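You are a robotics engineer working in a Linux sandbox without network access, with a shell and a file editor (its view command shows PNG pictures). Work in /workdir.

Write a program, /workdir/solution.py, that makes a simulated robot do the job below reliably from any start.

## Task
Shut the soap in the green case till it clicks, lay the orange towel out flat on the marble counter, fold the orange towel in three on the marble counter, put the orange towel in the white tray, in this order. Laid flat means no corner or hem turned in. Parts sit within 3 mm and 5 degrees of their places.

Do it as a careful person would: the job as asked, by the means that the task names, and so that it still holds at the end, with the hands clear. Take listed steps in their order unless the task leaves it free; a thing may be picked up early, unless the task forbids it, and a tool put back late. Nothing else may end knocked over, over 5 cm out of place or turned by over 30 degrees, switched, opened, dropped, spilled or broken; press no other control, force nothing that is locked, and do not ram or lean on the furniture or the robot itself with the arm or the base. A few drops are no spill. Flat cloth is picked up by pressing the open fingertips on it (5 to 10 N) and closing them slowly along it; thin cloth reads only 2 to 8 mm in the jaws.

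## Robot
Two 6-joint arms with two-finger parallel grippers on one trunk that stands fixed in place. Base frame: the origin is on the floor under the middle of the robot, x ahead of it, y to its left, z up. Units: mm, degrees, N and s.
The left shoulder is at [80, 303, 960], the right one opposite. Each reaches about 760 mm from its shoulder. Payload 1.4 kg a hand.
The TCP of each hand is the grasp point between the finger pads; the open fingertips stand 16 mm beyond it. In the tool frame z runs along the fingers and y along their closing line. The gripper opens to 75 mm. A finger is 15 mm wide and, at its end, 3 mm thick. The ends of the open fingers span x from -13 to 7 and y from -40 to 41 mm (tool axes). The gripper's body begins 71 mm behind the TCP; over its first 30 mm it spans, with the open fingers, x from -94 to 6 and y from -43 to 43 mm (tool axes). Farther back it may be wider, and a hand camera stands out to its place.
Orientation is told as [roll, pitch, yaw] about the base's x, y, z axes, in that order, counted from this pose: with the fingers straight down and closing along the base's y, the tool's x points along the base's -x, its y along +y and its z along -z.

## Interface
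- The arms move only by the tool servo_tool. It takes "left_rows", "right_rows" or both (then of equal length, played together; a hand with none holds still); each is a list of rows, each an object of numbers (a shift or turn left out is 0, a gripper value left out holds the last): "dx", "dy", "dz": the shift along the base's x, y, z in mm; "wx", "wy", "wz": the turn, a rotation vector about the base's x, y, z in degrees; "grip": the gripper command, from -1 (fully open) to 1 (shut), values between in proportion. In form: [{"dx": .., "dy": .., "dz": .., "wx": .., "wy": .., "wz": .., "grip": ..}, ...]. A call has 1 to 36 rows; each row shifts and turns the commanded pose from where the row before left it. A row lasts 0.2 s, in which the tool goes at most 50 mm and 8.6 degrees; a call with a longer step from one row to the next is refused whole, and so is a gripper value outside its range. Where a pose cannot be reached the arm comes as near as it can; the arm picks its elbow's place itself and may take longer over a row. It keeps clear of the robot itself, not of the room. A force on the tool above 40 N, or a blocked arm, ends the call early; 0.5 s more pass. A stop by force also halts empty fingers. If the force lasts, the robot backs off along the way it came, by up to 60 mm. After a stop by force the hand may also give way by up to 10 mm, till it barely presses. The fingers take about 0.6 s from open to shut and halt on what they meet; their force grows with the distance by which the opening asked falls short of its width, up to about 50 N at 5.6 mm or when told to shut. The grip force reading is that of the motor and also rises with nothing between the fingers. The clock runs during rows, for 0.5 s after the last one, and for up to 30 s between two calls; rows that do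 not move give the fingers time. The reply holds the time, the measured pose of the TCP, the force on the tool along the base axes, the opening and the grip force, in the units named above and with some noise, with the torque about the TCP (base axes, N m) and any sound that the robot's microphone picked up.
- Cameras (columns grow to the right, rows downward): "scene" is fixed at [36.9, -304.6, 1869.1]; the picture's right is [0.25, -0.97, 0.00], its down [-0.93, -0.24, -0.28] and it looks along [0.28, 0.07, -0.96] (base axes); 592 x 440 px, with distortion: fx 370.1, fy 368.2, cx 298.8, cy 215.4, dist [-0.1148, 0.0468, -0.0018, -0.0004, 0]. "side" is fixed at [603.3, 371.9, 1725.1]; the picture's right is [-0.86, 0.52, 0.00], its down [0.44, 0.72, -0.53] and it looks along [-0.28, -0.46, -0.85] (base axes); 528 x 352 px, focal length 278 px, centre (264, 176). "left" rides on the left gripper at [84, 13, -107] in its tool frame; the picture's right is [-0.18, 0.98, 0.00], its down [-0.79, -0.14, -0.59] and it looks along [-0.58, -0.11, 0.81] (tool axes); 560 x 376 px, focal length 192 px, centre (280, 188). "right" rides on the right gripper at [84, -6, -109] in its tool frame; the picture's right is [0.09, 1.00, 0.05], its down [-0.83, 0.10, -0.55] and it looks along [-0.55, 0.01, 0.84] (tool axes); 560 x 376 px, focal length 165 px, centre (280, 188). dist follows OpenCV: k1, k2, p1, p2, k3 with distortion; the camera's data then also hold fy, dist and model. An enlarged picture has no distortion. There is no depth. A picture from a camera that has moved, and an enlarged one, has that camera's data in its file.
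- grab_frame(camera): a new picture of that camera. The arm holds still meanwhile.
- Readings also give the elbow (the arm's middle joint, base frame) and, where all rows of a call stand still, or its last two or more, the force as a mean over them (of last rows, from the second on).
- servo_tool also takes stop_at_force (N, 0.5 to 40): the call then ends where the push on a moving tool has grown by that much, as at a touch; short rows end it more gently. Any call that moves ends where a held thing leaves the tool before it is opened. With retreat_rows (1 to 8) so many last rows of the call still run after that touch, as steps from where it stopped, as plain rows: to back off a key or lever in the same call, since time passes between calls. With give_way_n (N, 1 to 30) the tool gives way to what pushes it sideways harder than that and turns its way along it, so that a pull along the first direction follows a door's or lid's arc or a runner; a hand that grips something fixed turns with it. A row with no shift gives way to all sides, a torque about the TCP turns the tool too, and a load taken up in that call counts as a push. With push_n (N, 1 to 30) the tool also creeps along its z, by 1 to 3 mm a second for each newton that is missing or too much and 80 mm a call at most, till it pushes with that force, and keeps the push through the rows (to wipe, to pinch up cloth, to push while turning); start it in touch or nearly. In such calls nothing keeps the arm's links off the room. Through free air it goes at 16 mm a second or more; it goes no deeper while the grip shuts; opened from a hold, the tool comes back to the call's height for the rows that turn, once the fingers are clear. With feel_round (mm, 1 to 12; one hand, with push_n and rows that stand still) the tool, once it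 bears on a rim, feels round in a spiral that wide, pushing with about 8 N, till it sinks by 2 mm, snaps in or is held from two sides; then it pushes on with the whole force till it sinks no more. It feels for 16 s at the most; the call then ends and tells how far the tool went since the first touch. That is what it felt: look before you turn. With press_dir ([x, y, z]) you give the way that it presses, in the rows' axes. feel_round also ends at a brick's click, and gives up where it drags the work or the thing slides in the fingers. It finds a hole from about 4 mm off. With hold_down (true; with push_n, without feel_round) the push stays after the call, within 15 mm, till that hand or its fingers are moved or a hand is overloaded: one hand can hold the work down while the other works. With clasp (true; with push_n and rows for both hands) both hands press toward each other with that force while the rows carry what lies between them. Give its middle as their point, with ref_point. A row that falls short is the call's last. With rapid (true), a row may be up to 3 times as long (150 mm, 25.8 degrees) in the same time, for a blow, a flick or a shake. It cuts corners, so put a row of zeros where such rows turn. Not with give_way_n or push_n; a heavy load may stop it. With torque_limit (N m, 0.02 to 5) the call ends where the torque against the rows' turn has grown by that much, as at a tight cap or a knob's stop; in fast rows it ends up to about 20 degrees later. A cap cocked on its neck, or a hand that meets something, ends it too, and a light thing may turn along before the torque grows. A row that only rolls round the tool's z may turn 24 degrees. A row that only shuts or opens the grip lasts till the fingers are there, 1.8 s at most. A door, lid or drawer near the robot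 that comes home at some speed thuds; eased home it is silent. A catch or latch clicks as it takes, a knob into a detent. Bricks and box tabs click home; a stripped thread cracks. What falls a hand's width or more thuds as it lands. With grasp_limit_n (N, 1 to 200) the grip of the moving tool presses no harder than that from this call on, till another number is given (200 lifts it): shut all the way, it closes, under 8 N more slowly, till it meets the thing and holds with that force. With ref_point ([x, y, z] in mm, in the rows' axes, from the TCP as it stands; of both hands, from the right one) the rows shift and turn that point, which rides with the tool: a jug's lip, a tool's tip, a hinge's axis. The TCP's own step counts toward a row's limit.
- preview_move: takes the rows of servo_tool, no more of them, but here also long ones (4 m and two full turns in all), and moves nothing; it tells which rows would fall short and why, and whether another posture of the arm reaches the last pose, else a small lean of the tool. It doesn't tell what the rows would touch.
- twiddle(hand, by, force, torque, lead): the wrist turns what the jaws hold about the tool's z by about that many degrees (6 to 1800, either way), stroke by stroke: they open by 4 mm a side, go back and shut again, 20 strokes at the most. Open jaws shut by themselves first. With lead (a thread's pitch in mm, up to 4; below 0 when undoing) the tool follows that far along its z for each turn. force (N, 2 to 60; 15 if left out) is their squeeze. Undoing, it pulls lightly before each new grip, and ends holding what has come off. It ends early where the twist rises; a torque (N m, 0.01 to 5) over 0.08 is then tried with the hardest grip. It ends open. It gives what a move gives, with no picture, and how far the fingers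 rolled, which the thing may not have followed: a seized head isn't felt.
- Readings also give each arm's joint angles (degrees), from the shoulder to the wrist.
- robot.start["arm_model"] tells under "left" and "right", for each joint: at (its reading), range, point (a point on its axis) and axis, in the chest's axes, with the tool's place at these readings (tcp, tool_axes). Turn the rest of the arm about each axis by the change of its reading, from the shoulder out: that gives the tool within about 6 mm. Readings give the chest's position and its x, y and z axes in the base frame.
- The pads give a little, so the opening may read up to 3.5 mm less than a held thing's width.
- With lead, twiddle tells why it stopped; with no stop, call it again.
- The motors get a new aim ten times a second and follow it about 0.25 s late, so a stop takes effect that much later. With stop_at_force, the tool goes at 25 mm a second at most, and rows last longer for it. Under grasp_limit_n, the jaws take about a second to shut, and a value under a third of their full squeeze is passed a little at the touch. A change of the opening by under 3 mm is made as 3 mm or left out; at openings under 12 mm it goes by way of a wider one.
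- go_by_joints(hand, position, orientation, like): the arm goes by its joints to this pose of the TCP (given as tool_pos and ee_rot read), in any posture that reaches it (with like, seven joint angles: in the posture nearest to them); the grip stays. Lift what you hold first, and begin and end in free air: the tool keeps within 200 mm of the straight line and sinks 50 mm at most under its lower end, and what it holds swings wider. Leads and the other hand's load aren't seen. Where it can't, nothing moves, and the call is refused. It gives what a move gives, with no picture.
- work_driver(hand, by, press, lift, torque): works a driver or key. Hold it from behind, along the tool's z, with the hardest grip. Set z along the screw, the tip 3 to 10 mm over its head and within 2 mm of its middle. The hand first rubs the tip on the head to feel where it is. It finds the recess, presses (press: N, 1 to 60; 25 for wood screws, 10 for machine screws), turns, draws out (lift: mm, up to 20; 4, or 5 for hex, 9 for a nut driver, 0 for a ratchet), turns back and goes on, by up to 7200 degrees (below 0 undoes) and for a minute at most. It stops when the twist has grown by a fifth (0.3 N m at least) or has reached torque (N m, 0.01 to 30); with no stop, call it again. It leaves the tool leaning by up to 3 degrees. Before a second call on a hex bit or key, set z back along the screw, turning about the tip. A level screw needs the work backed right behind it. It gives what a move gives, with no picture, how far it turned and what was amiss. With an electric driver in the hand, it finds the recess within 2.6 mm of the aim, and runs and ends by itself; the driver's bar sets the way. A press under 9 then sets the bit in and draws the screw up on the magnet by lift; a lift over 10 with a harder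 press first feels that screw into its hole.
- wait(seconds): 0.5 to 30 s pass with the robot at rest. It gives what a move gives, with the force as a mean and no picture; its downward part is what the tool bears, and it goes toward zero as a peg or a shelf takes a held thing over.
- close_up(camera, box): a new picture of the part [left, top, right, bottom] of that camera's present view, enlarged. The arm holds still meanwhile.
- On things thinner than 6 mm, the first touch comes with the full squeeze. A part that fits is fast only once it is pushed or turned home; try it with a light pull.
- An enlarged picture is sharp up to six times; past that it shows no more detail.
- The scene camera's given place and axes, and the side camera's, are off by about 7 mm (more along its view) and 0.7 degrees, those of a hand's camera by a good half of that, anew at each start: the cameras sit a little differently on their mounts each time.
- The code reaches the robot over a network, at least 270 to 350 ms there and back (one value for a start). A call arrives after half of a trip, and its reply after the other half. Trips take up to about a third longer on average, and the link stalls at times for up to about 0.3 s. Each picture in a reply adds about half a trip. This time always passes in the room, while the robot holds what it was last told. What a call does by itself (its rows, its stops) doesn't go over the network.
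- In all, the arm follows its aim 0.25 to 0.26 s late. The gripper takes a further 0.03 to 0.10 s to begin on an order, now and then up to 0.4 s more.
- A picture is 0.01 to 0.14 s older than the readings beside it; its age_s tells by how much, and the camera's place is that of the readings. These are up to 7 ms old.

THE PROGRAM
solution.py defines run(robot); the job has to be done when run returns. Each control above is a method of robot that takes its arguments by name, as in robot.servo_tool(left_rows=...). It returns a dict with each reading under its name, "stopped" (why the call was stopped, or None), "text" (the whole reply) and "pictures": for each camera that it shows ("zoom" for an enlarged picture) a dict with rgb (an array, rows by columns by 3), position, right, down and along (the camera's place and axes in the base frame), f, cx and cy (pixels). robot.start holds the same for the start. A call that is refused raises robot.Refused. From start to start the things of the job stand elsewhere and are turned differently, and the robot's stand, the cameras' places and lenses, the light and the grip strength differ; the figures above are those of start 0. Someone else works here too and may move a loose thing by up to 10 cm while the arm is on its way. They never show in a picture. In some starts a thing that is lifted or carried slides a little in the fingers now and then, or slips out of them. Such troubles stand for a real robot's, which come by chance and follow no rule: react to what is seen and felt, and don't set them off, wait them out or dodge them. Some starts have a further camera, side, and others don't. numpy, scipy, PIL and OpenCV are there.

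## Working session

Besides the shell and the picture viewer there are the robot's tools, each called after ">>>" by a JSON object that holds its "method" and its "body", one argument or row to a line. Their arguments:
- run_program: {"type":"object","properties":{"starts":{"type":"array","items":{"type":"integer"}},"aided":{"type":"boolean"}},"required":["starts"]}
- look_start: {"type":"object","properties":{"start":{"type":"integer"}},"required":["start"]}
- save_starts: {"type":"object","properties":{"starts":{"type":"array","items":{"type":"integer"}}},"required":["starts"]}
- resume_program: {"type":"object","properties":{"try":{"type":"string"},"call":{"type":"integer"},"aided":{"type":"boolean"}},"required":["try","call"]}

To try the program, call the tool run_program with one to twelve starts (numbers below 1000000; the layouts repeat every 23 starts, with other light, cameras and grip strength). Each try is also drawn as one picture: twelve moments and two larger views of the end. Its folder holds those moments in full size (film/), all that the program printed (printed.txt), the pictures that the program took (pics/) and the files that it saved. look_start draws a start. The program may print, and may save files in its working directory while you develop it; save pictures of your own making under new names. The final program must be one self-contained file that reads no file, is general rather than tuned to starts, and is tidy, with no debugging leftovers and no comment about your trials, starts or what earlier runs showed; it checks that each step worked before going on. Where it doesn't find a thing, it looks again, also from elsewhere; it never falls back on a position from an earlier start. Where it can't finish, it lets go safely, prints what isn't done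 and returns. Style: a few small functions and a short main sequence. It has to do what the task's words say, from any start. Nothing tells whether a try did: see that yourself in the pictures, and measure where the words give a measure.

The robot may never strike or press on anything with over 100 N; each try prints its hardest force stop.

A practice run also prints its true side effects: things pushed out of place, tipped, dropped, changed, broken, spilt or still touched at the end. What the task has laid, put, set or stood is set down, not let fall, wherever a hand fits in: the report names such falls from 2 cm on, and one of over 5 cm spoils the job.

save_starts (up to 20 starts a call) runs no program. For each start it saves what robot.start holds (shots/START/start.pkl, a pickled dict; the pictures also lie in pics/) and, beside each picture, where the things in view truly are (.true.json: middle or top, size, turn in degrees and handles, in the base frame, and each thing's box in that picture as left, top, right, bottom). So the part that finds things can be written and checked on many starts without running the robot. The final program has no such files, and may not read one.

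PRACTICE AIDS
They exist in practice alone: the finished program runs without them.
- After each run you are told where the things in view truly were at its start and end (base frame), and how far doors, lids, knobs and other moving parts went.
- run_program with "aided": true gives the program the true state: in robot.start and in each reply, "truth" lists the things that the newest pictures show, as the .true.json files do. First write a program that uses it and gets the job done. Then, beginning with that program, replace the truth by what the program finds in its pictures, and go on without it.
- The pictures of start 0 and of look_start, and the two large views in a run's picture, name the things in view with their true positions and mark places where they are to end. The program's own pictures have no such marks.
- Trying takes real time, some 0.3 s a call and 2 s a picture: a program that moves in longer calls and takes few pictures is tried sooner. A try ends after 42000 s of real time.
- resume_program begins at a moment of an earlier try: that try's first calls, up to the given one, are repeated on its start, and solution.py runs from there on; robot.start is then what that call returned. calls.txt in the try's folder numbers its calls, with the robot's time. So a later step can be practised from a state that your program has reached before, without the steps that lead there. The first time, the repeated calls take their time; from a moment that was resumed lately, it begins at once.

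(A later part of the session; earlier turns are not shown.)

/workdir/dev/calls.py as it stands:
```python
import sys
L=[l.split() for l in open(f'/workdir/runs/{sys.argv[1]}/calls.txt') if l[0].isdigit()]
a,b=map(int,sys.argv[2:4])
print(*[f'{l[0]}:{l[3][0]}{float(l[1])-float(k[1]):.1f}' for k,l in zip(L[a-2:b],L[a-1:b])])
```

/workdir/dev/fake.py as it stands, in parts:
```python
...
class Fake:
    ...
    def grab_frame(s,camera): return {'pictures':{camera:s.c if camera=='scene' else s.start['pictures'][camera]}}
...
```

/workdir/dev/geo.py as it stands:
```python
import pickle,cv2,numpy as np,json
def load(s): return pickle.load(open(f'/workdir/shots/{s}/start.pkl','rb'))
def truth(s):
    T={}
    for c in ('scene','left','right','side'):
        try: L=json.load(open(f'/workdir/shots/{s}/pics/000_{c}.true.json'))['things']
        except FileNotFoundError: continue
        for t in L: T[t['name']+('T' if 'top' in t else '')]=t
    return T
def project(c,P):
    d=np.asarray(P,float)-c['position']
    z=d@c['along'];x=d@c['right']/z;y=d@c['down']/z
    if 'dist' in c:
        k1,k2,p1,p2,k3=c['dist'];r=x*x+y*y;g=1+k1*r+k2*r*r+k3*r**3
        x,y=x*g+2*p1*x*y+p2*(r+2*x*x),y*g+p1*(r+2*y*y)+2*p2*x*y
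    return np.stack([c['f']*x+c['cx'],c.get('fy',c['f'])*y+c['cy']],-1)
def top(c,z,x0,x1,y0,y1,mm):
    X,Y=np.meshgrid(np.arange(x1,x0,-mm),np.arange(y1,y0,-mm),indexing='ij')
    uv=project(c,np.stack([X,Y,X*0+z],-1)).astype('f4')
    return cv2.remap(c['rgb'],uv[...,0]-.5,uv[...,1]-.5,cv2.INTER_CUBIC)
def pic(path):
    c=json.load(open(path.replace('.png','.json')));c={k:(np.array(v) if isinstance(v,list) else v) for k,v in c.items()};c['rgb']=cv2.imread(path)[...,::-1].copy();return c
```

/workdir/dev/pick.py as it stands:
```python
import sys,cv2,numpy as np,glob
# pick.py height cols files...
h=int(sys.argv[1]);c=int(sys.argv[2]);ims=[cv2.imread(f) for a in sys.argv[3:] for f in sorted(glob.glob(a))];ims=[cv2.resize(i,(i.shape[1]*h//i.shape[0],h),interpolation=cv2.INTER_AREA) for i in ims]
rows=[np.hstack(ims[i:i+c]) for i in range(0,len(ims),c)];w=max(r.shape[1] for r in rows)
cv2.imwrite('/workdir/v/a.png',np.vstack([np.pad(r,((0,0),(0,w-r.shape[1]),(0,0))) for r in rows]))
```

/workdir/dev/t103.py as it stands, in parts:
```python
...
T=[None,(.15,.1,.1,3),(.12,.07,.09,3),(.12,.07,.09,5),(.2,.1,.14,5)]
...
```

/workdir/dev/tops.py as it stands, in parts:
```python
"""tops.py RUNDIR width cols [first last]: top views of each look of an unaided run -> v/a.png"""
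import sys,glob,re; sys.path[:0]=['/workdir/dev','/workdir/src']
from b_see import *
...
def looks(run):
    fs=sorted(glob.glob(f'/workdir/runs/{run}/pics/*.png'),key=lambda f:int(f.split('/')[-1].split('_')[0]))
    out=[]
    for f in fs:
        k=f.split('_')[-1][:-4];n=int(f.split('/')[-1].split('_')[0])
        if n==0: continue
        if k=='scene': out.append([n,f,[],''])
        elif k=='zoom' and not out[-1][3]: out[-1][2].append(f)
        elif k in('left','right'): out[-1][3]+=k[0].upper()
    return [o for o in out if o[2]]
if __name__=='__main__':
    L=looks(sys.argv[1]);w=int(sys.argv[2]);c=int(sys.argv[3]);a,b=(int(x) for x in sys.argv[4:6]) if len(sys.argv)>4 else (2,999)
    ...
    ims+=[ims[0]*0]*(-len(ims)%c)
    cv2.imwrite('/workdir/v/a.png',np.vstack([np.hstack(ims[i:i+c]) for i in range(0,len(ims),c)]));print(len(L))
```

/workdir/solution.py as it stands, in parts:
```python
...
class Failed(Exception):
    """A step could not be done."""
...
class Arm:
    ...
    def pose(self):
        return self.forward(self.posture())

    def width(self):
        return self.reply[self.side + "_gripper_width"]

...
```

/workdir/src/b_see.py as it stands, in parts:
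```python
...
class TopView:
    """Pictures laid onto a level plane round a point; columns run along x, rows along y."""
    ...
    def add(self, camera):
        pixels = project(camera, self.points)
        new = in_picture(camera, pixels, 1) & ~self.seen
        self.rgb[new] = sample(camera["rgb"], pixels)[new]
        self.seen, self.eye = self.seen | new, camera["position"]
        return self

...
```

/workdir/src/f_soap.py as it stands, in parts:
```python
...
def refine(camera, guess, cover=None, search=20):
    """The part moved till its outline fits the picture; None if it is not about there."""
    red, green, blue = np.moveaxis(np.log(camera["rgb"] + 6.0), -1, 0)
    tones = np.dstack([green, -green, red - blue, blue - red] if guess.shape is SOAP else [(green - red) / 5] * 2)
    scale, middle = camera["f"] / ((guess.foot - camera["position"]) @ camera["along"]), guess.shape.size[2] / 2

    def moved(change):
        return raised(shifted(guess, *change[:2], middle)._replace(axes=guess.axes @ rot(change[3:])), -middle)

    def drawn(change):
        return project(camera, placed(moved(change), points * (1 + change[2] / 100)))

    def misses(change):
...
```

>>> {"method": "run_program", "body": {
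  "starts": [165,166,167,168,169,170]
}}

```text
start 165: the program ran to its end; ended at 2043 s after 624 calls; force stops 0; side effects: none; picture: runs/102_start165/film.png
truly, at the start (base frame, mm): green soap case middle [467.0, 38.0, 778.0], turned -2.0 degrees; small soap cake middle [349.0, 50.0, 780.0], turned -125.0 degrees; soap case lid middle [543.0, 27.0, 779.0], turned 173.0 degrees; orange towel middle [483.0, -499.0, 782.0], its own corners [[427.0, -421.0, 766.0], [563.0, -478.0, 766.0], [616.0, -478.0, 804.0], [408.0, -588.0, 766.0]], 31% lying open; marble counter top [431.0, 62.0, 763.0], turned -84.0 degrees; white tray top [434.0, 235.0, 767.0], turned 8.0 degrees; white tray middle [434.0, 235.0, 775.0], turned 8.0 degrees; blue face flannel middle [565.0, 466.0, 768.0], its own corners [[544.0, 375.0, 766.0], [545.0, 376.0, 771.0], [515.0, 541.0, 771.0], [511.0, 540.0, 766.0]], 56% lying open; tablet counting tray middle [613.0, -292.0, 768.0], turned -84.0 degrees; soap board middle [462.0, 40.0, 766.0], turned -2.0 degrees; comb middle [640.0, 284.0, 765.0], turned -79.0 degrees; water jug middle [636.0, 627.0, 830.0], turned 26.0 degrees; medicine cup middle [629.0, -451.0, 783.0], turned 6.0 degrees; crusher lever middle [676.0, 7.0, 907.0], turned to 80.0 degrees (shut 0.0, open 80.0); tablet crusher middle [666.0, -65.0, 796.0], turned -7.0 degrees; denture tablet middle [493.0, 728.0, 769.0], turned 6.0 degrees
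truly, at the end (base frame, mm): green soap case middle [385.0, 53.0, 778.0], turned 54.0 degrees; small soap cake middle [385.0, 53.0, 784.0], turned 53.0 degrees; soap case lid middle [540.0, 26.0, 797.0], turned -32.0 degrees; orange towel middle [483.0, -499.0, 782.0], its own corners [[427.0, -421.0, 766.0], [563.0, -478.0, 766.0], [616.0, -478.0, 804.0], [408.0, -588.0, 766.0]], 31% lying open; marble counter top [431.0, 62.0, 763.0], turned -84.0 degrees; white tray top [434.0, 235.0, 767.0], turned 8.0 degrees; folded glasses middle [334.0, 816.0, 783.0], turned -44.0 degrees
truly, parts that move: crusher lever turns from 0 (shut) to 80 (open) degrees: 80 at the start, 80 to 80 on the way, 80 at the end; top hearing drawer slides from 0 (shut) to 380 (open) mm: 0 at the start, 0 to 0 on the way, 0 at the end; sunday lid turns from 0 (shut) to 115 (open) degrees: -0 at the start, -0 to -0 on the way, -0 at the end; monday lid turns from 0 (shut) to 115 (open) degrees: -0 at the start, -0 to -0 on the way, -0 at the end; tuesday lid turns from 0 (shut) to 115 (open) degrees: -0 at the start, -0 to -0 on the way, -0 at the end; wednesday lid turns from 0 (shut) to 115 (open) degrees: -0 at the start, -0 to -0 on the way, -0 at the end; top tablet drawer slides from 0 (shut) to 380 (open) mm: 0 at the start, 0 to 0 on the way, 0 at the end
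Stopped: the lid does not click shut. Not done: shutting the soap in its case; laying the towel flat, folding it and putting it in the tray.

start 166: the program ran to its end; ended at 941 s after 463 calls; force stops 0; side effects: none; picture: runs/102_start166/film.png
truly, at the start (base frame, mm): green soap case middle [463.0, 137.0, 780.0], turned 6.0 degrees; small soap cake middle [373.0, 161.0, 782.0], turned -124.0 degrees; soap case lid middle [558.0, 140.0, 781.0], turned -164.0 degrees; orange towel middle [446.0, -393.0, 784.0], its own corners [[384.0, -315.0, 768.0], [524.0, -375.0, 768.0], [597.0, -343.0, 773.0], [364.0, -482.0, 771.0]], 33% lying open; marble counter top [483.0, 144.0, 765.0], turned -92.0 degrees; white tray top [509.0, 324.0, 769.0], turned -4.0 degrees; white tray middle [509.0, 324.0, 778.0], turned -4.0 degrees; tablet counting tray middle [615.0, -232.0, 770.0], turned -92.0 degrees; soap board middle [478.0, 122.0, 768.0], turned -5.0 degrees
truly, at the end (base frame, mm): green soap case middle [468.0, 129.0, 780.0], turned 6.0 degrees; small soap cake middle [467.0, 130.0, 787.0], turned -174.0 degrees; soap case lid middle [468.0, 129.0, 793.0], turned -174.0 degrees; orange towel middle [505.0, 320.0, 779.0], its own corners [[623.0, 263.0, 781.0], [633.0, 381.0, 789.0], [404.0, 381.0, 790.0], [387.0, 283.0, 778.0]], 36% lying open; marble counter top [483.0, 144.0, 765.0], turned -92.0 degrees; white tray top [509.0, 324.0, 769.0], turned -4.0 degrees; grey face flannel middle [442.0, -640.0, 771.0], its own corners [[544.0, -683.0, 768.0], [543.0, -682.0, 774.0], [345.0, -684.0, 774.0], [345.0, -688.0, 768.0]], 55% lying open
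truly, parts that move: top hearing drawer slides from 0 (shut) to 380 (open) mm: 0 at the start, 0 to 0 on the way, 0 at the end; crusher lever turns from 0 (shut) to 80 (open) degrees: 80 at the start, 80 to 80 on the way, 80 at the end; sunday lid turns from 0 (shut) to 115 (open) degrees: -0 at the start, -0 to -0 on the way, -0 at the end; monday lid turns from 0 (shut) to 115 (open) degrees: -0 at the start, -0 to -0 on the way, -0 at the end; tuesday lid turns from 0 (shut) to 115 (open) degrees: -0 at the start, -0 to -0 on the way, -0 at the end; wednesday lid turns from 0 (shut) to 115 (open) degrees: -0 at the start, -0 to -0 on the way, -0 at the end; thursday lid turns from 0 (shut) to 115 (open) degrees: -0 at the start, -0 to -0 on the way, -0 at the end; top tablet drawer slides from 0 (shut) to 380 (open) mm: 0 at the start, 0 to 0 on the way, 0 at the end
Done: shutting the soap in its case
Done: laying the towel flat, folding it and putting it in the tray

start 167: the program ran to its end; ended at 1581 s after 755 calls; force stops 0; side effects: none; picture: runs/102_start167/film.png
truly, at the start (base frame, mm): green soap case middle [512.0, 157.0, 775.0], turned 171.0 degrees; small soap cake middle [440.0, 147.0, 776.0], turned -1.0 degrees; soap case lid middle [633.0, 226.0, 776.0], turned -53.0 degrees; orange towel middle [522.0, -370.0, 779.0], its own corners [[493.0, -277.0, 763.0], [601.0, -378.0, 762.0], [678.0, -408.0, 765.0], [388.0, -430.0, 765.0]], 35% lying open; marble counter top [528.0, 223.0, 760.0], turned -87.0 degrees; white tray top [532.0, 398.0, 764.0], turned 5.0 degrees; white tray middle [532.0, 398.0, 772.0], turned 5.0 degrees; soap board middle [545.0, 220.0, 763.0], turned 6.0 degrees; tablet counting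 tray middle [692.0, -154.0, 765.0], turned -102.0 degrees
truly, at the end (base frame, mm): green soap case middle [506.0, 222.0, 775.0], turned 170.0 degrees; small soap cake middle [506.0, 221.0, 781.0], turned 167.0 degrees; soap case lid middle [506.0, 222.0, 788.0], turned -10.0 degrees; orange towel middle [526.0, 395.0, 773.0], its own corners [[412.0, 432.0, 784.0], [416.0, 324.0, 774.0], [652.0, 363.0, 775.0], [637.0, 464.0, 784.0]], 35% lying open; marble counter top [528.0, 223.0, 760.0], turned -87.0 degrees; white tray top [532.0, 398.0, 764.0], turned 5.0 degrees
truly, parts that move: top hearing drawer slides from 0 (shut) to 380 (open) mm: 0 at the start, 0 to 0 on the way, 0 at the end; crusher lever turns from 0 (shut) to 80 (open) degrees: 80 at the start, 80 to 80 on the way, 80 at the end; sunday lid turns from 0 (shut) to 115 (open) degrees: -0 at the start, -0 to -0 on the way, -0 at the end; monday lid turns from 0 (shut) to 115 (open) degrees: -0 at the start, -0 to -0 on the way, -0 at the end; tuesday lid turns from 0 (shut) to 115 (open) degrees: -0 at the start, -0 to -0 on the way, -0 at the end; wednesday lid turns from 0 (shut) to 115 (open) degrees: -0 at the start, -0 to -0 on the way, -0 at the end; thursday lid turns from 0 (shut) to 115 (open) degrees: -0 at the start, -0 to -0 on the way, -0 at the end; friday lid turns from 0 (shut) to 115 (open) degrees: -0 at the start, -0 to -0 on the way, -0 at the end
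Done: shutting the soap in its case
Done: laying the towel flat, folding it and putting it in the tray

start 168: the program ran to its end; ended at 1200 s after 619 calls; force stops 0; side effects: none; picture: runs/102_start168/film.png
truly, at the start (base frame, mm): green soap case middle [495.0, 183.0, 773.0], turned -5.0 degrees; small soap cake middle [404.0, 155.0, 774.0], turned 53.0 degrees; soap case lid middle [574.0, 136.0, 773.0], turned 174.0 degrees; orange towel middle [472.0, -388.0, 777.0], its own corners [[418.0, -307.0, 760.0], [550.0, -376.0, 760.0], [631.0, -362.0, 766.0], [387.0, -472.0, 761.0]], 31% lying open; marble counter top [514.0, 201.0, 758.0], turned -92.0 degrees; white tray top [533.0, 382.0, 761.0], turned -2.0 degrees; white tray middle [533.0, 382.0, 770.0], turned -2.0 degrees; soap board middle [502.0, 192.0, 760.0], turned -10.0 degrees
truly, at the end (base frame, mm): green soap case middle [475.0, 188.0, 773.0], turned 8.0 degrees; small soap cake middle [477.0, 186.0, 779.0], turned -172.0 degrees; soap case lid middle [475.0, 188.0, 786.0], turned -172.0 degrees; orange towel middle [531.0, 377.0, 773.0], its own corners [[438.0, 305.0, 775.0], [426.0, 411.0, 783.0], [642.0, 445.0, 785.0], [656.0, 370.0, 772.0]], 34% lying open; marble counter top [514.0, 201.0, 758.0], turned -92.0 degrees; white tray top [533.0, 382.0, 761.0], turned -2.0 degrees
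truly, parts that move: crusher lever turns from 0 (shut) to 80 (open) degrees: 80 at the start, 80 to 80 on the way, 80 at the end; top hearing drawer slides from 0 (shut) to 380 (open) mm: 0 at the start, 0 to 0 on the way, 0 at the end; sunday lid turns from 0 (shut) to 115 (open) degrees: -0 at the start, -0 to -0 on the way, -0 at the end; monday lid turns from 0 (shut) to 115 (open) degrees: -0 at the start, -0 to -0 on the way, -0 at the end; tuesday lid turns from 0 (shut) to 115 (open) degrees: -0 at the start, -0 to -0 on the way, -0 at the end; wednesday lid turns from 0 (shut) to 115 (open) degrees: -0 at the start, -0 to -0 on the way, -0 at the end; thursday lid turns from 0 (shut) to 115 (open) degrees: -0 at the start, -0 to -0 on the way, -0 at the end; friday lid turns from 0 (shut) to 115 (open) degrees: -0 at the start, -0 to -0 on the way, -0 at the end
Done: shutting the soap in its case
Done: laying the towel flat, folding it and putting it in the tray

start 169: the program ran to its end; ended at 742 s after 370 calls; force stops 0; side effects: none; picture: runs/102_start169/film.png
truly, at the start (base frame, mm): green soap case middle [470.0, 203.0, 781.0], turned 16.0 degrees; small soap cake middle [368.0, 134.0, 783.0], turned -70.0 degrees; soap case lid middle [556.0, 167.0, 782.0], turned 14.0 degrees; orange towel middle [509.0, -360.0, 785.0], its own corners [[462.0, -275.0, 769.0], [588.0, -353.0, 769.0], [668.0, -367.0, 774.0], [392.0, -440.0, 770.0]], 33% lying open; marble counter top [472.0, 219.0, 766.0], turned -83.0 degrees; white tray top [465.0, 385.0, 770.0], turned 8.0 degrees; white tray middle [465.0, 385.0, 779.0], turned 8.0 degrees; soap board middle [467.0, 200.0, 769.0], turned 12.0 degrees; blue face flannel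 middle [599.0, 626.0, 772.0], its own corners [[579.0, 534.0, 769.0], [580.0, 536.0, 775.0], [547.0, 700.0, 775.0], [544.0, 699.0, 769.0]], 56% lying open; rechargeable battery middle [366.0, -64.0, 565.0], turned 160.0 degrees; rechargeable battery middle [352.0, -18.0, 565.0], turned -134.0 degrees
truly, at the end (base frame, mm): green soap case middle [473.0, 196.0, 781.0], turned 16.0 degrees; small soap cake middle [473.0, 197.0, 788.0], turned -163.0 degrees; soap case lid middle [473.0, 196.0, 794.0], turned 16.0 degrees; orange towel middle [480.0, 390.0, 780.0], its own corners [[614.0, 380.0, 794.0], [580.0, 467.0, 792.0], [355.0, 420.0, 794.0], [383.0, 317.0, 779.0]], 35% lying open; marble counter top [472.0, 219.0, 766.0], turned -83.0 degrees; white tray top [465.0, 385.0, 770.0], turned 8.0 degrees
truly, parts that move: top hearing drawer slides from 0 (shut) to 380 (open) mm: 68.7 at the start, 68.7 to 68.7 on the way, 68.7 at the end; crusher lever turns from 0 (shut) to 80 (open) degrees: 80 at the start, 80 to 80 on the way, 80 at the end; sunday lid turns from 0 (shut) to 115 (open) degrees: -0 at the start, -0 to -0 on the way, -0 at the end; top tablet drawer slides from 0 (shut) to 380 (open) mm: 0 at the start, 0 to 0 on the way, 0 at the end; water thermometer power button slides from 0 (shut) to 3 (open) mm: -0 at the start, -0 to -0 on the way, -0 at the end; main top cupboard door turns from 0 (shut) to 100 (open) degrees: 0 at the start, 0 to 0 on the way, 0 at the end; monday lid turns from 0 (shut) to 115 (open) degrees: -0 at the start, -0 to -0 on the way, -0 at the end; electric toothbrush power button slides from 0 (shut) to 3 (open) mm: -0 at the start, -0 to -0 on the way, -0 at the end
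Done: shutting the soap in its case
Done: laying the towel flat, folding it and putting it in the tray

start 170: the program ran to its end; ended at 827 s after 422 calls; force stops 0; side effects: none; picture: runs/102_start170/film.png
truly, at the start (base frame, mm): green soap case middle [417.0, 57.0, 779.0], turned -83.0 degrees; small soap cake middle [336.0, 73.0, 781.0], turned 16.0 degrees; soap case lid middle [496.0, 115.0, 780.0], turned -173.0 degrees; orange towel middle [466.0, -431.0, 784.0], its own corners [[406.0, -355.0, 767.0], [543.0, -411.0, 767.0], [584.0, -390.0, 801.0], [386.0, -519.0, 770.0]], 31% lying open; marble counter top [424.0, 113.0, 764.0], turned -85.0 degrees; white tray top [427.0, 284.0, 768.0], turned 5.0 degrees; white tray middle [427.0, 284.0, 777.0], turned 5.0 degrees; blue face flannel middle [559.0, 517.0, 770.0], its own corners [[538.0, 426.0, 767.0], [538.0, 428.0, 773.0], [509.0, 593.0, 773.0], [506.0, 592.0, 767.0]], 56% lying open; tablet counting tray middle [618.0, -238.0, 769.0], turned -80.0 degrees; soap board middle [413.0, 105.0, 767.0], turned 7.0 degrees; medicine cup middle [620.0, -400.0, 784.0], turned 5.0 degrees; tablet middle [646.0, -278.0, 771.0], turned 10.0 degrees; comb middle [636.0, 323.0, 767.0], turned -77.0 degrees; top tablet drawer middle [435.0, 330.0, 582.0], slid to 0.0 (shut 0.0, open 380.0); water jug middle [630.0, 679.0, 832.0], turned 25.0 degrees
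truly, at the end (base frame, mm): green soap case middle [427.0, 104.0, 779.0], turned -83.0 degrees; small soap cake middle [425.0, 105.0, 786.0], turned 98.0 degrees; soap case lid middle [427.0, 104.0, 792.0], turned -83.0 degrees; orange towel middle [434.0, 281.0, 777.0], its own corners [[314.0, 330.0, 794.0], [322.0, 219.0, 778.0], [560.0, 247.0, 780.0], [560.0, 341.0, 791.0]], 37% lying open; marble counter top [424.0, 113.0, 764.0], turned -85.0 degrees; white tray top [427.0, 284.0, 768.0], turned 5.0 degrees; folded glasses middle [329.0, 868.0, 785.0], turned -45.0 degrees
truly, parts that move: top tablet drawer slides from 0 (shut) to 380 (open) mm: 0 at the start, 0 to 0 on the way, 0 at the end; top hearing drawer slides from 0 (shut) to 380 (open) mm: 0 at the start, 0 to 0 on the way, 0 at the end; crusher lever turns from 0 (shut) to 80 (open) degrees: 80 at the start, 80 to 80 on the way, 80 at the end; sunday lid turns from 0 (shut) to 115 (open) degrees: -0 at the start, -0 to -0 on the way, -0 at the end; monday lid turns from 0 (shut) to 115 (open) degrees: -0 at the start, -0 to -0 on the way, -0 at the end; tuesday lid turns from 0 (shut) to 115 (open) degrees: -0 at the start, -0 to -0 on the way, -0 at the end; wednesday lid turns from 0 (shut) to 115 (open) degrees: -0 at the start, -0 to -0 on the way, -0 at the end; thursday lid turns from 0 (shut) to 115 (open) degrees: -0 at the start, -0 to -0 on the way, -0 at the end
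Done: shutting the soap in its case
Done: laying the towel flat, folding it and putting it in the tray
```

```bash
cd /workdir/dev && cat > soaps.py <<'E'
"""soaps.py RUNDIR x y first last: top views round the soap board at each look -> v/a.png"""
import sys; sys.path[:0]=['/workdir/dev','/workdir/src']
from tops import *
L=looks(sys.argv[1]);x,y,a,b=map(int,sys.argv[2:6]);ims=[]
for i,(n,f,zs,hs) in list(enumerate(L))[a:b]:
    v=TopView([x,y,780],(170,110),1.0)
    for z in zs[:4]: v.add(pic(z))
    v.add(pic(f));im=v.rgb.astype('u1').transpose(1,0,2)[::-1,::-1,::-1].copy()
    cv2.putText(im,f'{i} #{n} {hs}',(3,14),0,.5,(255,0,0),2);ims.append(im)
ims+=[ims[0]*0]*(-len(ims)%6)
cv2.imwrite('/workdir/v/a.png',np.vstack([np.hstack(ims[i:i+6]) for i in range(0,len(ims),6)]));print(len(L))
E
python soaps.py 102_start165 460 40 2 8
```

```text
Traceback (most recent call last):
  File "/workdir/dev/soaps.py", line 10, in <module>
    ims+=[ims[0]*0]*(-len(ims)%6)
          ~~~^^^
IndexError: list index out of range
```

View /workdir/v/a.png

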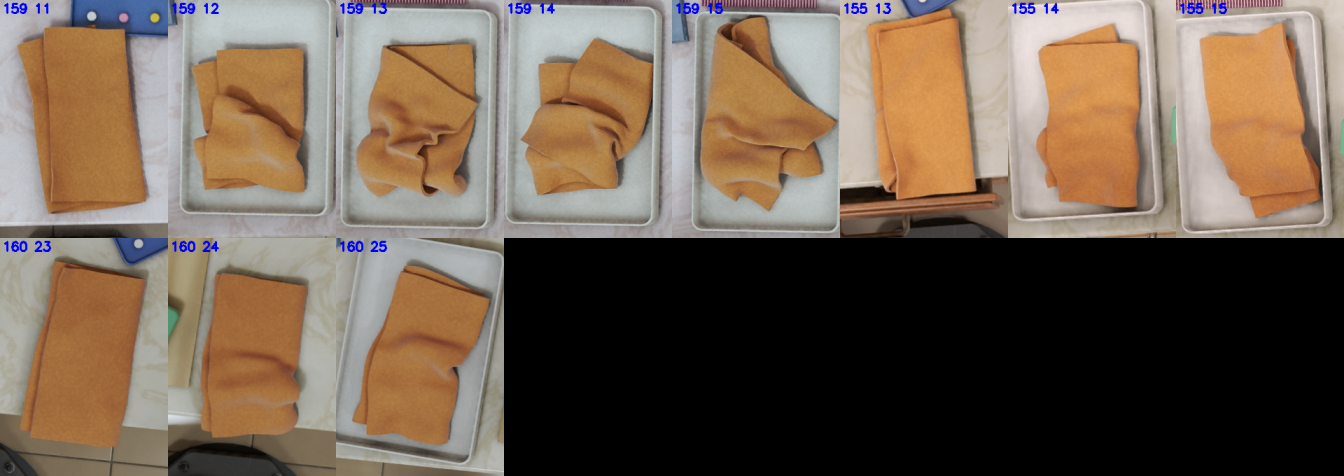

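```bash
cd /workdir/dev && cat > soaps.py <<'E'
"""soaps.py RUNDIR x y first last: top views round the soap board at each look -> v/a.png"""
import sys,json,glob; sys.path[:0]=['/workdir/dev','/workdir/src']
from tops import *
def groups(run):
    fs=sorted(glob.glob(f'/workdir/runs/{run}/pics/*.png'),key=lambda f:int(f.split('/')[-1].split('_')[0]));G=[];prev=False
    for f in fs:
        n=int(f.split('/')[-1].split('_')[0])
        if n==0: continue
        top=pic(f)['position'][2]>1600
        if top and not prev: G.append([n,[],[]])
        G[-1][1 if top else 2].append(f);prev=top
    return G
if __name__=='__main__':
    G=groups(sys.argv[1]);x,y,a,b=map(int,sys.argv[2:6]);ims=[]
    for i,(n,zs,hs) in list(enumerate(G))[a:b]:
        v=TopView([x,y,780],(170,110),1.0)
        for z in zs: v.add(pic(z))
        im=v.rgb.astype('u1').transpose(1,0,2)[::-1,::-1,::-1].copy()
        cv2.putText(im,f'{i} #{n}',(3,14),0,.5,(255,0,0),2);ims.append(im);print(i,n,len(zs),[h.split('/')[-1][:5] for h in hs])
    ims+=[ims[0]*0]*(-len(ims)%6)
    cv2.imwrite('/workdir/v/a.png',np.vstack([np.hstack(ims[i:i+6]) for i in range(0,len(ims),6)]));print(len(G))
E
python soaps.py 102_start165 460 40 1 7
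```

```text
1 33 4 ['040_l', '041_z', '049_z', '052_z', '053_z', '057_z', '058_z', '063_z', '064_z', '068_z', '069_z', '077_z', '078_z', '088_z', '089_z']
2 94 5 ['103_l', '104_z', '113_z', '116_z', '117_z', '120_z', '121_z', '126_z', '127_z', '132_z', '133_z']
3 139 5 ['147_r', '149_z', '162_z', '165_z', '168_z', '175_z']
4 239 4 ['245_l', '246_z', '255_z']
5 262 4 ['268_l', '269_z']
6 283 4 ['290_l', '291_z', '299_z', '303_z', '304_z', '309_z', '310_z', '314_z', '315_z']
41
```

View /workdir/v/a.png

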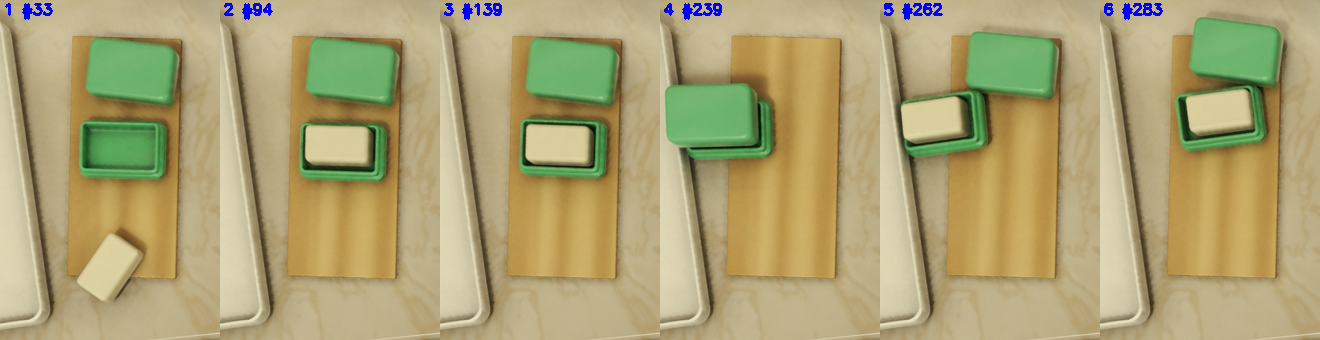

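```bash
cd /workdir/dev && python soaps.py 102_start165 460 40 7 19 | cut -c1-150 && cp ../v/a.png ../v/b.png && P=../runs/102_start165/pics && python pick.py 170 5 $P/149_zoom.png $P/162_zoom.png $P/165_zoom.png $P/168_zoom.png $P/175_zoom.png && python calls.py 102_start165 160 240 | cut -c1-1200
```

```text
7 321 5 ['329_l', '330_z', '337_z']
8 342 5 ['349_l', '350_z']
9 361 10 ['374_l']
10 376 1 ['379_r', '380_z']
11 383 10 ['395_l']
12 397 1 ['399_r', '400_z']
13 404 10 ['416_l']
14 418 1 ['420_r', '421_z']
15 425 10 ['437_l']
16 439 1 ['441_r', '442_z']
17 446 10 ['457_l']
18 460 1 ['462_r', '463_z']
41
160:s1.3 161:s1.2 162:s6.0 163:s2.1 164:s4.3 165:s1.8 166:s1.2 167:s1.3 168:s1.3 169:s1.3 170:s1.2 171:s1.3 172:s1.2 173:s1.3 174:s1.3 175:s1.2 176:s1.3 177:s1.3 178:s1.2 179:s1.4 180:s1.3 181:s1.3 182:s1.3 183:s1.2 184:s1.3 185:s1.2 186:s1.1 187:s1.2 188:s1.3 189:s1.3 190:s1.2 191:s1.3 192:s1.3 193:s1.2 194:s1.4 195:s1.3 196:s1.3 197:s1.3 198:s1.3 199:s1.2 200:s2.3 201:s1.9 202:s2.7 203:s3.6 204:s1.5 205:s8.0 206:s1.9 207:c0.4 208:c0.5 209:c0.5 210:c0.6 211:s18.5 212:g0.4 213:c0.7 214:s1.8 215:s1.3 216:s1.2 217:s1.5 218:s1.3 219:s1.3 220:s1.9 221:s1.5 222:c0.4 223:s2.3 224:s1.5 225:s2.1 226:s8.0 227:s1.3 228:c0.3 229:c0.5 230:c0.6 231:c0.5 232:s14.4 233:g0.3 234:c0.6 235:s1.5 236:s1.7 237:s1.3 238:s1.0 239:s1.1 240:s1.0
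```

View /workdir/v/b.png

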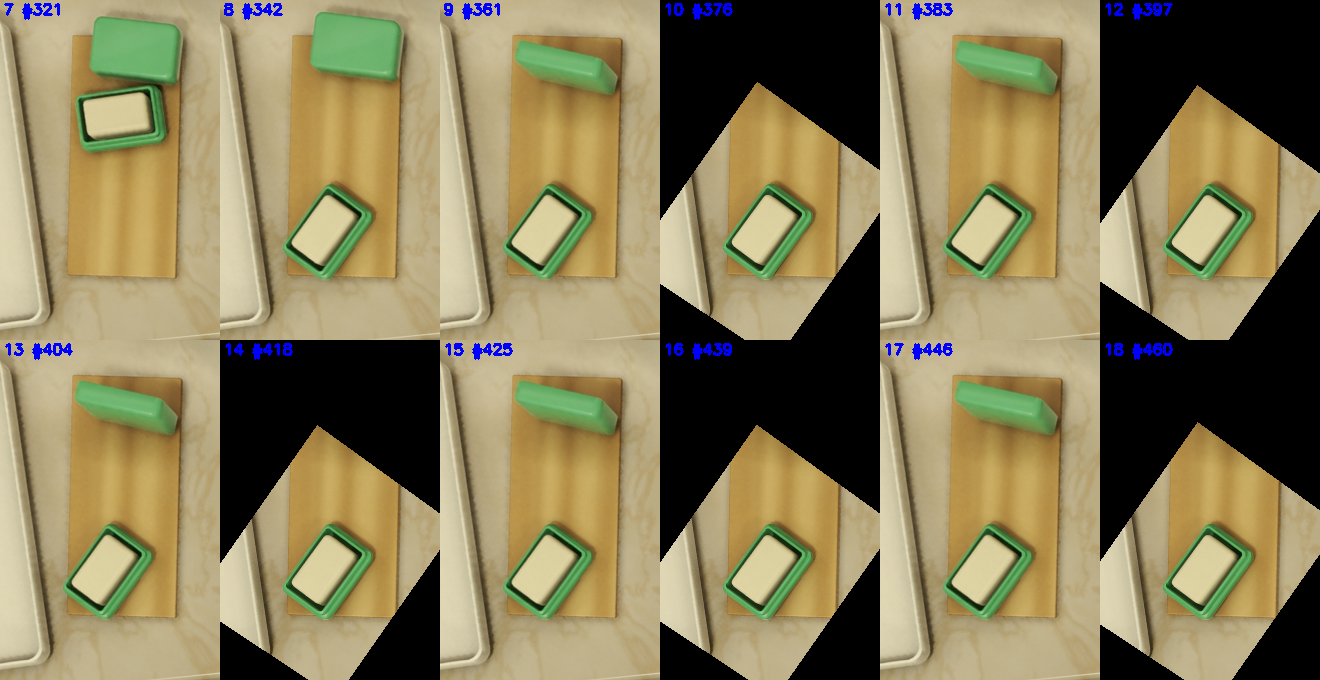

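View /workdir/v/a.png

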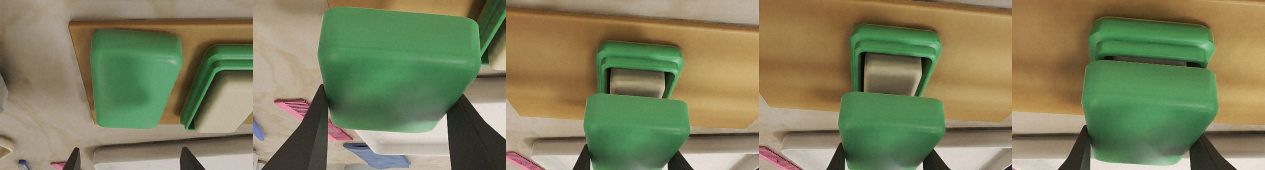

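```bash
cd /workdir && cat > dev/peek2.py <<'E'
import numpy as np
def run(robot):
    r=robot.start;T={t['name']:t for t in robot.grab_frame(camera='scene')['truth']+r['truth'] if 'centre' in t}
    for s in('left','right'): print(s,r[s+'_tool_pos'],r[s+'_ee_rot'],r[s+'_contact_force'],r[s+'_gripper_width'],r[s+'_joint angles'])
    print(r.get('stopped'),r.get('heard'),[(n[:10],T[n]['centre'],T[n]['yaw'],T[n]['tilt']) for n in('green soap case','soap case lid') if n in T])
E
cp dev/peek2.py solution.py; cd dev; python calls.py 102_start165 118 160 | cut -c1-600;  python calls.py 102_start165 296 330 | cut -c1-500
```

```text
118:c0.6 119:c0.5 120:c0.6 121:c10.0 122:s8.8 123:s1.8 124:g0.3 125:c0.7 126:s1.6 127:s1.3 128:s1.3 129:s1.2 130:s1.3 131:s1.3 132:s1.3 133:s1.3 134:s1.2 135:s1.7 136:s1.7 137:c0.4 138:s2.1 139:s1.3 140:c0.3 141:s1.3 142:s1.3 143:c0.4 144:s1.5 145:s1.3 146:s1.2 147:s1.3 148:s1.5 149:c0.3 150:s2.0 151:s1.3 152:s1.3 153:s1.3 154:s1.5 155:s1.3 156:s1.2 157:s1.3 158:s1.2 159:s1.3 160:s1.3
296:s2.1 297:s1.5 298:c0.3 299:s3.2 300:s1.5 301:s2.1 302:s5.4 303:c0.4 304:c0.6 305:c0.6 306:c0.5 307:c11.7 308:s7.0 309:g0.3 310:c0.8 311:s1.8 312:s1.5 313:s1.5 314:s1.3 315:s1.4 316:s1.3 317:s1.0 318:s1.1 319:s2.5 320:s5.2 321:c0.4 322:c0.5 323:c0.6 324:c0.7 325:c12.0 326:c0.6 327:c0.5 328:c0.6 329:c0.6 330:c0.5
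```

>>> {"method": "resume_program", "body": {
  "try": "102_start165",
  "call": 200,
  "aided": true
}}

```text
start 165: the program ran to its end; ended at 320 s after 1 calls; force stops 0; side effects: soap lid is still touched; picture: runs/103_start165/film.png
truly, at the start (base frame, mm): green soap case middle [467.0, 38.0, 778.0], turned -2.0 degrees; small soap cake middle [349.0, 50.0, 780.0], turned -125.0 degrees; soap case lid middle [543.0, 27.0, 779.0], turned 173.0 degrees; orange towel middle [483.0, -499.0, 782.0], its own corners [[427.0, -421.0, 766.0], [563.0, -478.0, 766.0], [616.0, -478.0, 804.0], [408.0, -588.0, 766.0]], 31% lying open; marble counter top [431.0, 62.0, 763.0], turned -84.0 degrees; white tray top [434.0, 235.0, 767.0], turned 8.0 degrees; white tray middle [434.0, 235.0, 775.0], turned 8.0 degrees; blue face flannel middle [565.0, 466.0, 768.0], its own corners [[544.0, 375.0, 766.0], [545.0, 376.0, 771.0], [515.0, 541.0, 771.0], [511.0, 540.0, 766.0]], 56% lying open; tablet counting tray middle [613.0, -292.0, 768.0], turned -84.0 degrees; soap board middle [462.0, 40.0, 766.0], turned -2.0 degrees; comb middle [640.0, 284.0, 765.0], turned -79.0 degrees; water jug middle [636.0, 627.0, 830.0], turned 26.0 degrees; medicine cup middle [629.0, -451.0, 783.0], turned 6.0 degrees; crusher lever middle [676.0, 7.0, 907.0], turned to 80.0 degrees (shut 0.0, open 80.0); tablet crusher middle [666.0, -65.0, 796.0], turned -7.0 degrees; denture tablet middle [493.0, 728.0, 769.0], turned 6.0 degrees
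truly, at the end (base frame, mm): green soap case middle [481.0, 81.0, 778.0], turned 4.0 degrees; small soap cake middle [484.0, 86.0, 784.0], turned 4.0 degrees; soap case lid middle [486.0, 92.0, 800.0], turned -176.0 degrees; orange towel middle [483.0, -499.0, 782.0], its own corners [[427.0, -421.0, 766.0], [563.0, -478.0, 766.0], [616.0, -478.0, 804.0], [408.0, -588.0, 766.0]], 31% lying open; marble counter top [431.0, 62.0, 763.0], turned -84.0 degrees; white tray top [434.0, 235.0, 767.0], turned 8.0 degrees; soap board middle [462.0, 40.0, 766.0], turned -2.0 degrees; white tray middle [434.0, 235.0, 775.0], turned 8.0 degrees; tablet crusher middle [666.0, -65.0, 796.0], turned -7.0 degrees; crusher lever middle [676.0, 7.0, 907.0], turned to 80.0 degrees (shut 0.0, open 80.0); left hearing aid middle [731.0, 134.0, 772.0], turned -52.0 degrees; hearing aid dish middle [745.0, 116.0, 770.0], turned -52.0 degrees; comb middle [640.0, 284.0, 765.0], turned -79.0 degrees; right hearing aid middle [759.0, 98.0, 772.0], turned -52.0 degrees; top hearing drawer middle [484.0, -149.0, 581.0], slid to 0.0 (shut 0.0, open 380.0); top tablet drawer middle [442.0, 279.0, 581.0], slid to 0.0 (shut 0.0, open 380.0)
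truly, parts that move: crusher lever turns from 0 (shut) to 80 (open) degrees: 80 at the start, 80 to 80 on the way, 80 at the end; top hearing drawer slides from 0 (shut) to 380 (open) mm: 0 at the start, 0 to 0 on the way, 0 at the end; sunday lid turns from 0 (shut) to 115 (open) degrees: -0 at the start, -0 to -0 on the way, -0 at the end; monday lid turns from 0 (shut) to 115 (open) degrees: -0 at the start, -0 to -0 on the way, -0 at the end; tuesday lid turns from 0 (shut) to 115 (open) degrees: -0 at the start, -0 to -0 on the way, -0 at the end; wednesday lid turns from 0 (shut) to 115 (open) degrees: -0 at the start, -0 to -0 on the way, -0 at the end; top tablet drawer slides from 0 (shut) to 380 (open) mm: 0 at the start, 0 to 0 on the way, 0 at the end
left [121.3, 540.6, 1017.7] [0.1, -5.5, 75.1] [1.3, 3.8, 2.3] 41.4 [-75.6, -0.2, 0.0, 95.5, 79.1, 90.0, -0.5]
right [463.8, 55.1, 824.5] [-4.8, -35.0, 93.7] [0.5, -1.1, 4.2] 20.2 [36.9, 49.6, 0.0, 72.3, 32.9, 64.4, -49.5]
None None [('green soap', [481.0, 81.0, 778.0], 4.0, 0), ('soap case ', [486.0, 92.0, 800.0], -176.0, 16)]
```

```bash
cd /workdir && cat > dev/spy_tail.py <<'E'

_together, _log, _n = together, open('spy.txt', 'w'), [0]
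np.set_printoptions(precision=1, suppress=True)
def together(arms, row_lists, **options):
    a = arms[0]; t0 = a.reply['time_s']; goal = a.goal[0].copy()
    ok = _together(arms, row_lists, **options); r = a.reply; _n[0] += 1
    import traceback
    who = '/'.join(f.name[:7] for f in traceback.extract_stack()[-6:-1] if f.name not in ('play', 'move', 'run', 'shut_soap'))
    T = {t['name']: t for t in r.get('truth', []) if 'centre' in t}
    odd = [l for l in r['text'].split('\n') if l and not l.startswith(('left_', 'right_', 'time_s', 'chest'))]
    print('%.0f' % r['time_s'], a.side[0], who, '' if ok else 'STOP', 'err', a.pose()[0] - goal, 'bias', a.bias, 'F%.0f' % np.linalg.norm(r[a.side + '_contact_force']), 'w%.0f' % a.width(),
          *[(np.int32(T[n]['centre']).tolist(), T[n]['tilt']) for n in ('green soap case', 'soap case lid') if n in T], ' '.join(odd)[:150], file=_log, flush=True)
    if 'press_h' in who and _n[0] > 0 and len(row_lists[0]) <= 3 and a.pose()[0][2] > 835: raise Failed('enough')
    return ok
E
cat build_102.py dev/spy_tail.py > solution.py
```

```text
(no output)
```

>>> {"method": "run_program", "body": {
  "starts": [165],
  "aided": true
}}

```text
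start 165: the program ran to its end; ended at 227 s after 141 calls; force stops 0; side effects: none; picture: runs/104_start165/film.png
truly, at the start (base frame, mm): green soap case middle [467.0, 38.0, 778.0], turned -2.0 degrees; small soap cake middle [349.0, 50.0, 780.0], turned -125.0 degrees; soap case lid middle [543.0, 27.0, 779.0], turned 173.0 degrees; orange towel middle [483.0, -499.0, 782.0], its own corners [[427.0, -421.0, 766.0], [563.0, -478.0, 766.0], [616.0, -478.0, 804.0], [408.0, -588.0, 766.0]], 31% lying open; marble counter top [431.0, 62.0, 763.0], turned -84.0 degrees; white tray top [434.0, 235.0, 767.0], turned 8.0 degrees; white tray middle [434.0, 235.0, 775.0], turned 8.0 degrees; blue face flannel middle [565.0, 466.0, 768.0], its own corners [[544.0, 375.0, 766.0], [545.0, 376.0, 771.0], [515.0, 541.0, 771.0], [511.0, 540.0, 766.0]], 56% lying open; tablet counting tray middle [613.0, -292.0, 768.0], turned -84.0 degrees; soap board middle [462.0, 40.0, 766.0], turned -2.0 degrees; comb middle [640.0, 284.0, 765.0], turned -79.0 degrees; water jug middle [636.0, 627.0, 830.0], turned 26.0 degrees; medicine cup middle [629.0, -451.0, 783.0], turned 6.0 degrees; crusher lever middle [676.0, 7.0, 907.0], turned to 80.0 degrees (shut 0.0, open 80.0); tablet crusher middle [666.0, -65.0, 796.0], turned -7.0 degrees; denture tablet middle [493.0, 728.0, 769.0], turned 6.0 degrees
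truly, at the end (base frame, mm): green soap case middle [462.0, 45.0, 778.0], turned 0.0 degrees; small soap cake middle [461.0, 44.0, 784.0], turned 1.0 degrees; soap case lid middle [462.0, 45.0, 791.0], turned 180.0 degrees; orange towel middle [483.0, -499.0, 782.0], its own corners [[427.0, -421.0, 766.0], [563.0, -478.0, 766.0], [616.0, -478.0, 804.0], [408.0, -588.0, 766.0]], 31% lying open; marble counter top [431.0, 62.0, 763.0], turned -84.0 degrees; white tray top [434.0, 235.0, 767.0], turned 8.0 degrees; folded glasses middle [334.0, 816.0, 783.0], turned -44.0 degrees
truly, parts that move: crusher lever turns from 0 (shut) to 80 (open) degrees: 80 at the start, 80 to 80 on the way, 80 at the end; top hearing drawer slides from 0 (shut) to 380 (open) mm: 0 at the start, 0 to 0 on the way, 0 at the end; sunday lid turns from 0 (shut) to 115 (open) degrees: -0 at the start, -0 to -0 on the way, -0 at the end; monday lid turns from 0 (shut) to 115 (open) degrees: -0 at the start, -0 to -0 on the way, -0 at the end; tuesday lid turns from 0 (shut) to 115 (open) degrees: -0 at the start, -0 to -0 on the way, -0 at the end; wednesday lid turns from 0 (shut) to 115 (open) degrees: -0 at the start, -0 to -0 on the way, -0 at the end; top tablet drawer slides from 0 (shut) to 380 (open) mm: 0 at the start, 0 to 0 on the way, 0 at the end
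Stopped: enough. Not done: shutting the soap in its case; laying the towel flat, folding it and putting it in the tray.
```

```bash
cd /workdir && tail -24 runs/104_start165/spy.txt | tr -s ' ' | cut -c1-150; cp dev/peek2.py solution.py; sed -i "s/    print(r.get('stopped')/    print([l for l in r['text'].split('\\\\n') if not l.startswith(('left_','right_','chest'))],r.get('stopped')/" solution.py; cp solution.py dev/peek2.py; tail -1 solution.py | cut -c1-140
```

```text
182 r put_lid/square_ err [ -4.6 -5.7 -13.7] bias [ 0. 1.1 1.1 0.1 -1.4 0.1] F4 w75 ([462, 39, 778], 0) ([466, 39, 794], 6) right joints allow a turn 
183 r put_lid/square_/hover err [-0.6 -5.9 -6.1] bias [ 0. 1.1 1.1 0.1 -1.4 0.1] F13 w75 ([462, 39, 778], 0) ([466, 39, 794], 6) right joints allow a 
184 r put_lid/square_/hover/settle err [-0.5 -3.4 -4.3] bias [ 0.1 1. 0.8 0.1 -1.1 0.2] F5 w75 ([462, 39, 778], 0) ([466, 39, 794], 6) right joints al
186 r put_lid/square_/hover/settle err [-1.6 -0.9 -3. ] bias [ 0.1 0.9 0.4 0.1 -0.3 0.1] F2 w75 ([462, 39, 778], 0) ([466, 39, 794], 6) right joints a
187 r put_lid/square_/hover/settle err [-0.6 -0.1 -1. ] bias [0. 0.8 0.2 0.2 0.1 0. ] F6 w75 ([462, 39, 778], 0) ([466, 39, 794], 6) right joints allo
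189 r put_lid/square_ err [0.2 0.8 1.5] bias [0. 0.8 0.2 0.2 0.1 0. ] F1 w56 ([462, 39, 778], 0) ([462, 39, 792], 0) right joints allow a turn about t
191 r put_lid/square_/release err [ -3.9 -2.5 -10. ] bias [0. 0.8 0.2 0.2 0.1 0. ] F3 w72 ([462, 39, 778], 0) ([462, 39, 792], 0) right joints allow a
196 r put_lid/square_ err [-3.1 -2. -7.7] bias [0. 0.8 0.2 0.2 0.1 0. ] F3 w21 ([462, 39, 778], 0) ([462, 39, 792], 0) right joints allow a turn about
197 r put_lid/square_/hover err [-4.1 -2.6 -9.9] bias [0. 0.8 0.2 0.2 0.1 0. ] F2 w21 ([462, 39, 778], 0) ([462, 39, 792], 0) right joints allow a tur
199 r put_lid/square_/hover/settle err [-2.4 -0.5 -3.9] bias [-0. -0.3 0.4 -0.4 0.2 0. ] F5 w21 ([462, 39, 778], 0) ([462, 39, 792], 0) right joints a
200 r put_lid/square_/hover/settle err [2.9 1.7 1.7] bias [-0. -0.6 0.3 -0.4 0.1 -0. ] F8 w21 ([462, 39, 778], 0) ([462, 39, 792], 0) right joints all
201 r put_lid/square_/hover/settle err [1.6 0.5 0.3] bias [-0. -0.5 0.3 -0.2 0.1 -0. ] F1 w21 ([462, 39, 778], 0) ([462, 39, 792], 0) right joints all
203 r put_lid/square_/hover err [-0.6 -1.2 2.7] bias [-0. -0.5 0.3 -0.2 0.1 -0. ] F4 w21 ([462, 39, 778], 0) ([462, 39, 792], 0) right joints allow a 
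204 r put_lid/square_/hover/settle err [3.6 0.1 3.6] bias [ 0. -0.1 0.3 -0.5 0.1 0. ] F2 w21 ([462, 39, 778], 0) ([462, 39, 792], 0) right joints allo
205 r put_lid/square_/hover/settle err [ 0.5 -0.5 -1.4] bias [ 0.1 0.3 0.1 -0.3 0.1 0. ] F2 w21 ([462, 39, 778], 0) ([462, 39, 792], 0) right joints a
206 r put_lid/square_/hover err [-1.4 -1.3 -1.1] bias [ 0.1 0.3 0.1 -0.3 0.1 0. ] F4 w21 ([462, 45, 778], 0) ([462, 45, 792], 0) right joints allow a 
208 r put_lid/square_/hover err [-2.9 0.8 -6. ] bias [ 0.1 0.3 0.1 -0.3 0.1 0. ] F7 w21 ([462, 45, 778], 0) ([462, 45, 792], 0) right joints allow a t
209 r put_lid/square_/hover/settle err [-0.6 -0.3 0.3] bias [-0.1 -0.4 0.2 -0.4 0. -0.1] F9 w21 ([462, 45, 778], 0) ([462, 45, 792], 0) right joints a
210 r put_lid/square_/hover err [4.3 0.3 1.8] bias [-0.1 -0.4 0.2 -0.4 0. -0.1] F4 w21 ([462, 45, 778], 0) ([462, 45, 792], 0) right joints allow a tu
211 r put_lid/square_/hover/settle err [ 0.6 -0.1 1.2] bias [ 0. -0.6 0.4 -0.3 0. -0.1] F8 w21 ([462, 45, 778], 0) ([462, 45, 792], 0) right joints al
214 r put_lid/press_h err [0.2 1.3 3.5] bias [ 0. -0.6 0.4 -0.3 0. -0.1] F5 w21 ([462, 45, 778], 0) ([462, 45, 792], 0) right joints allow a turn abou
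216 r put_lid/press_h err [-0.3 0.7 2.5] bias [ 0. -0.6 0.4 -0.3 0. -0.1] F3 w21 ([462, 45, 778], 0) ([462, 45, 791], 0) right joints allow a turn abo
217 r put_lid/press_h err [0.5 0.3 2.5] bias [ 0. -0.6 0.4 -0.3 0. -0.1] F6 w21 ([462, 45, 778], 0) ([462, 45, 791], 0) right joints allow a turn abou
227 l _run_co/<module/give_up/park err [-3.8 -5. 0.4] bias [0. 0. 0. 0. 0. 0.] F2 w41 ([462, 45, 778], 0) ([462, 45, 791], 0) left joints allow a turn
    print([l for l in r['text'].split('\n') if not l.startswith(('left_','right_','chest'))],r.get('stopped'),r.get('heard'),[(n[:10],T[n]['
```

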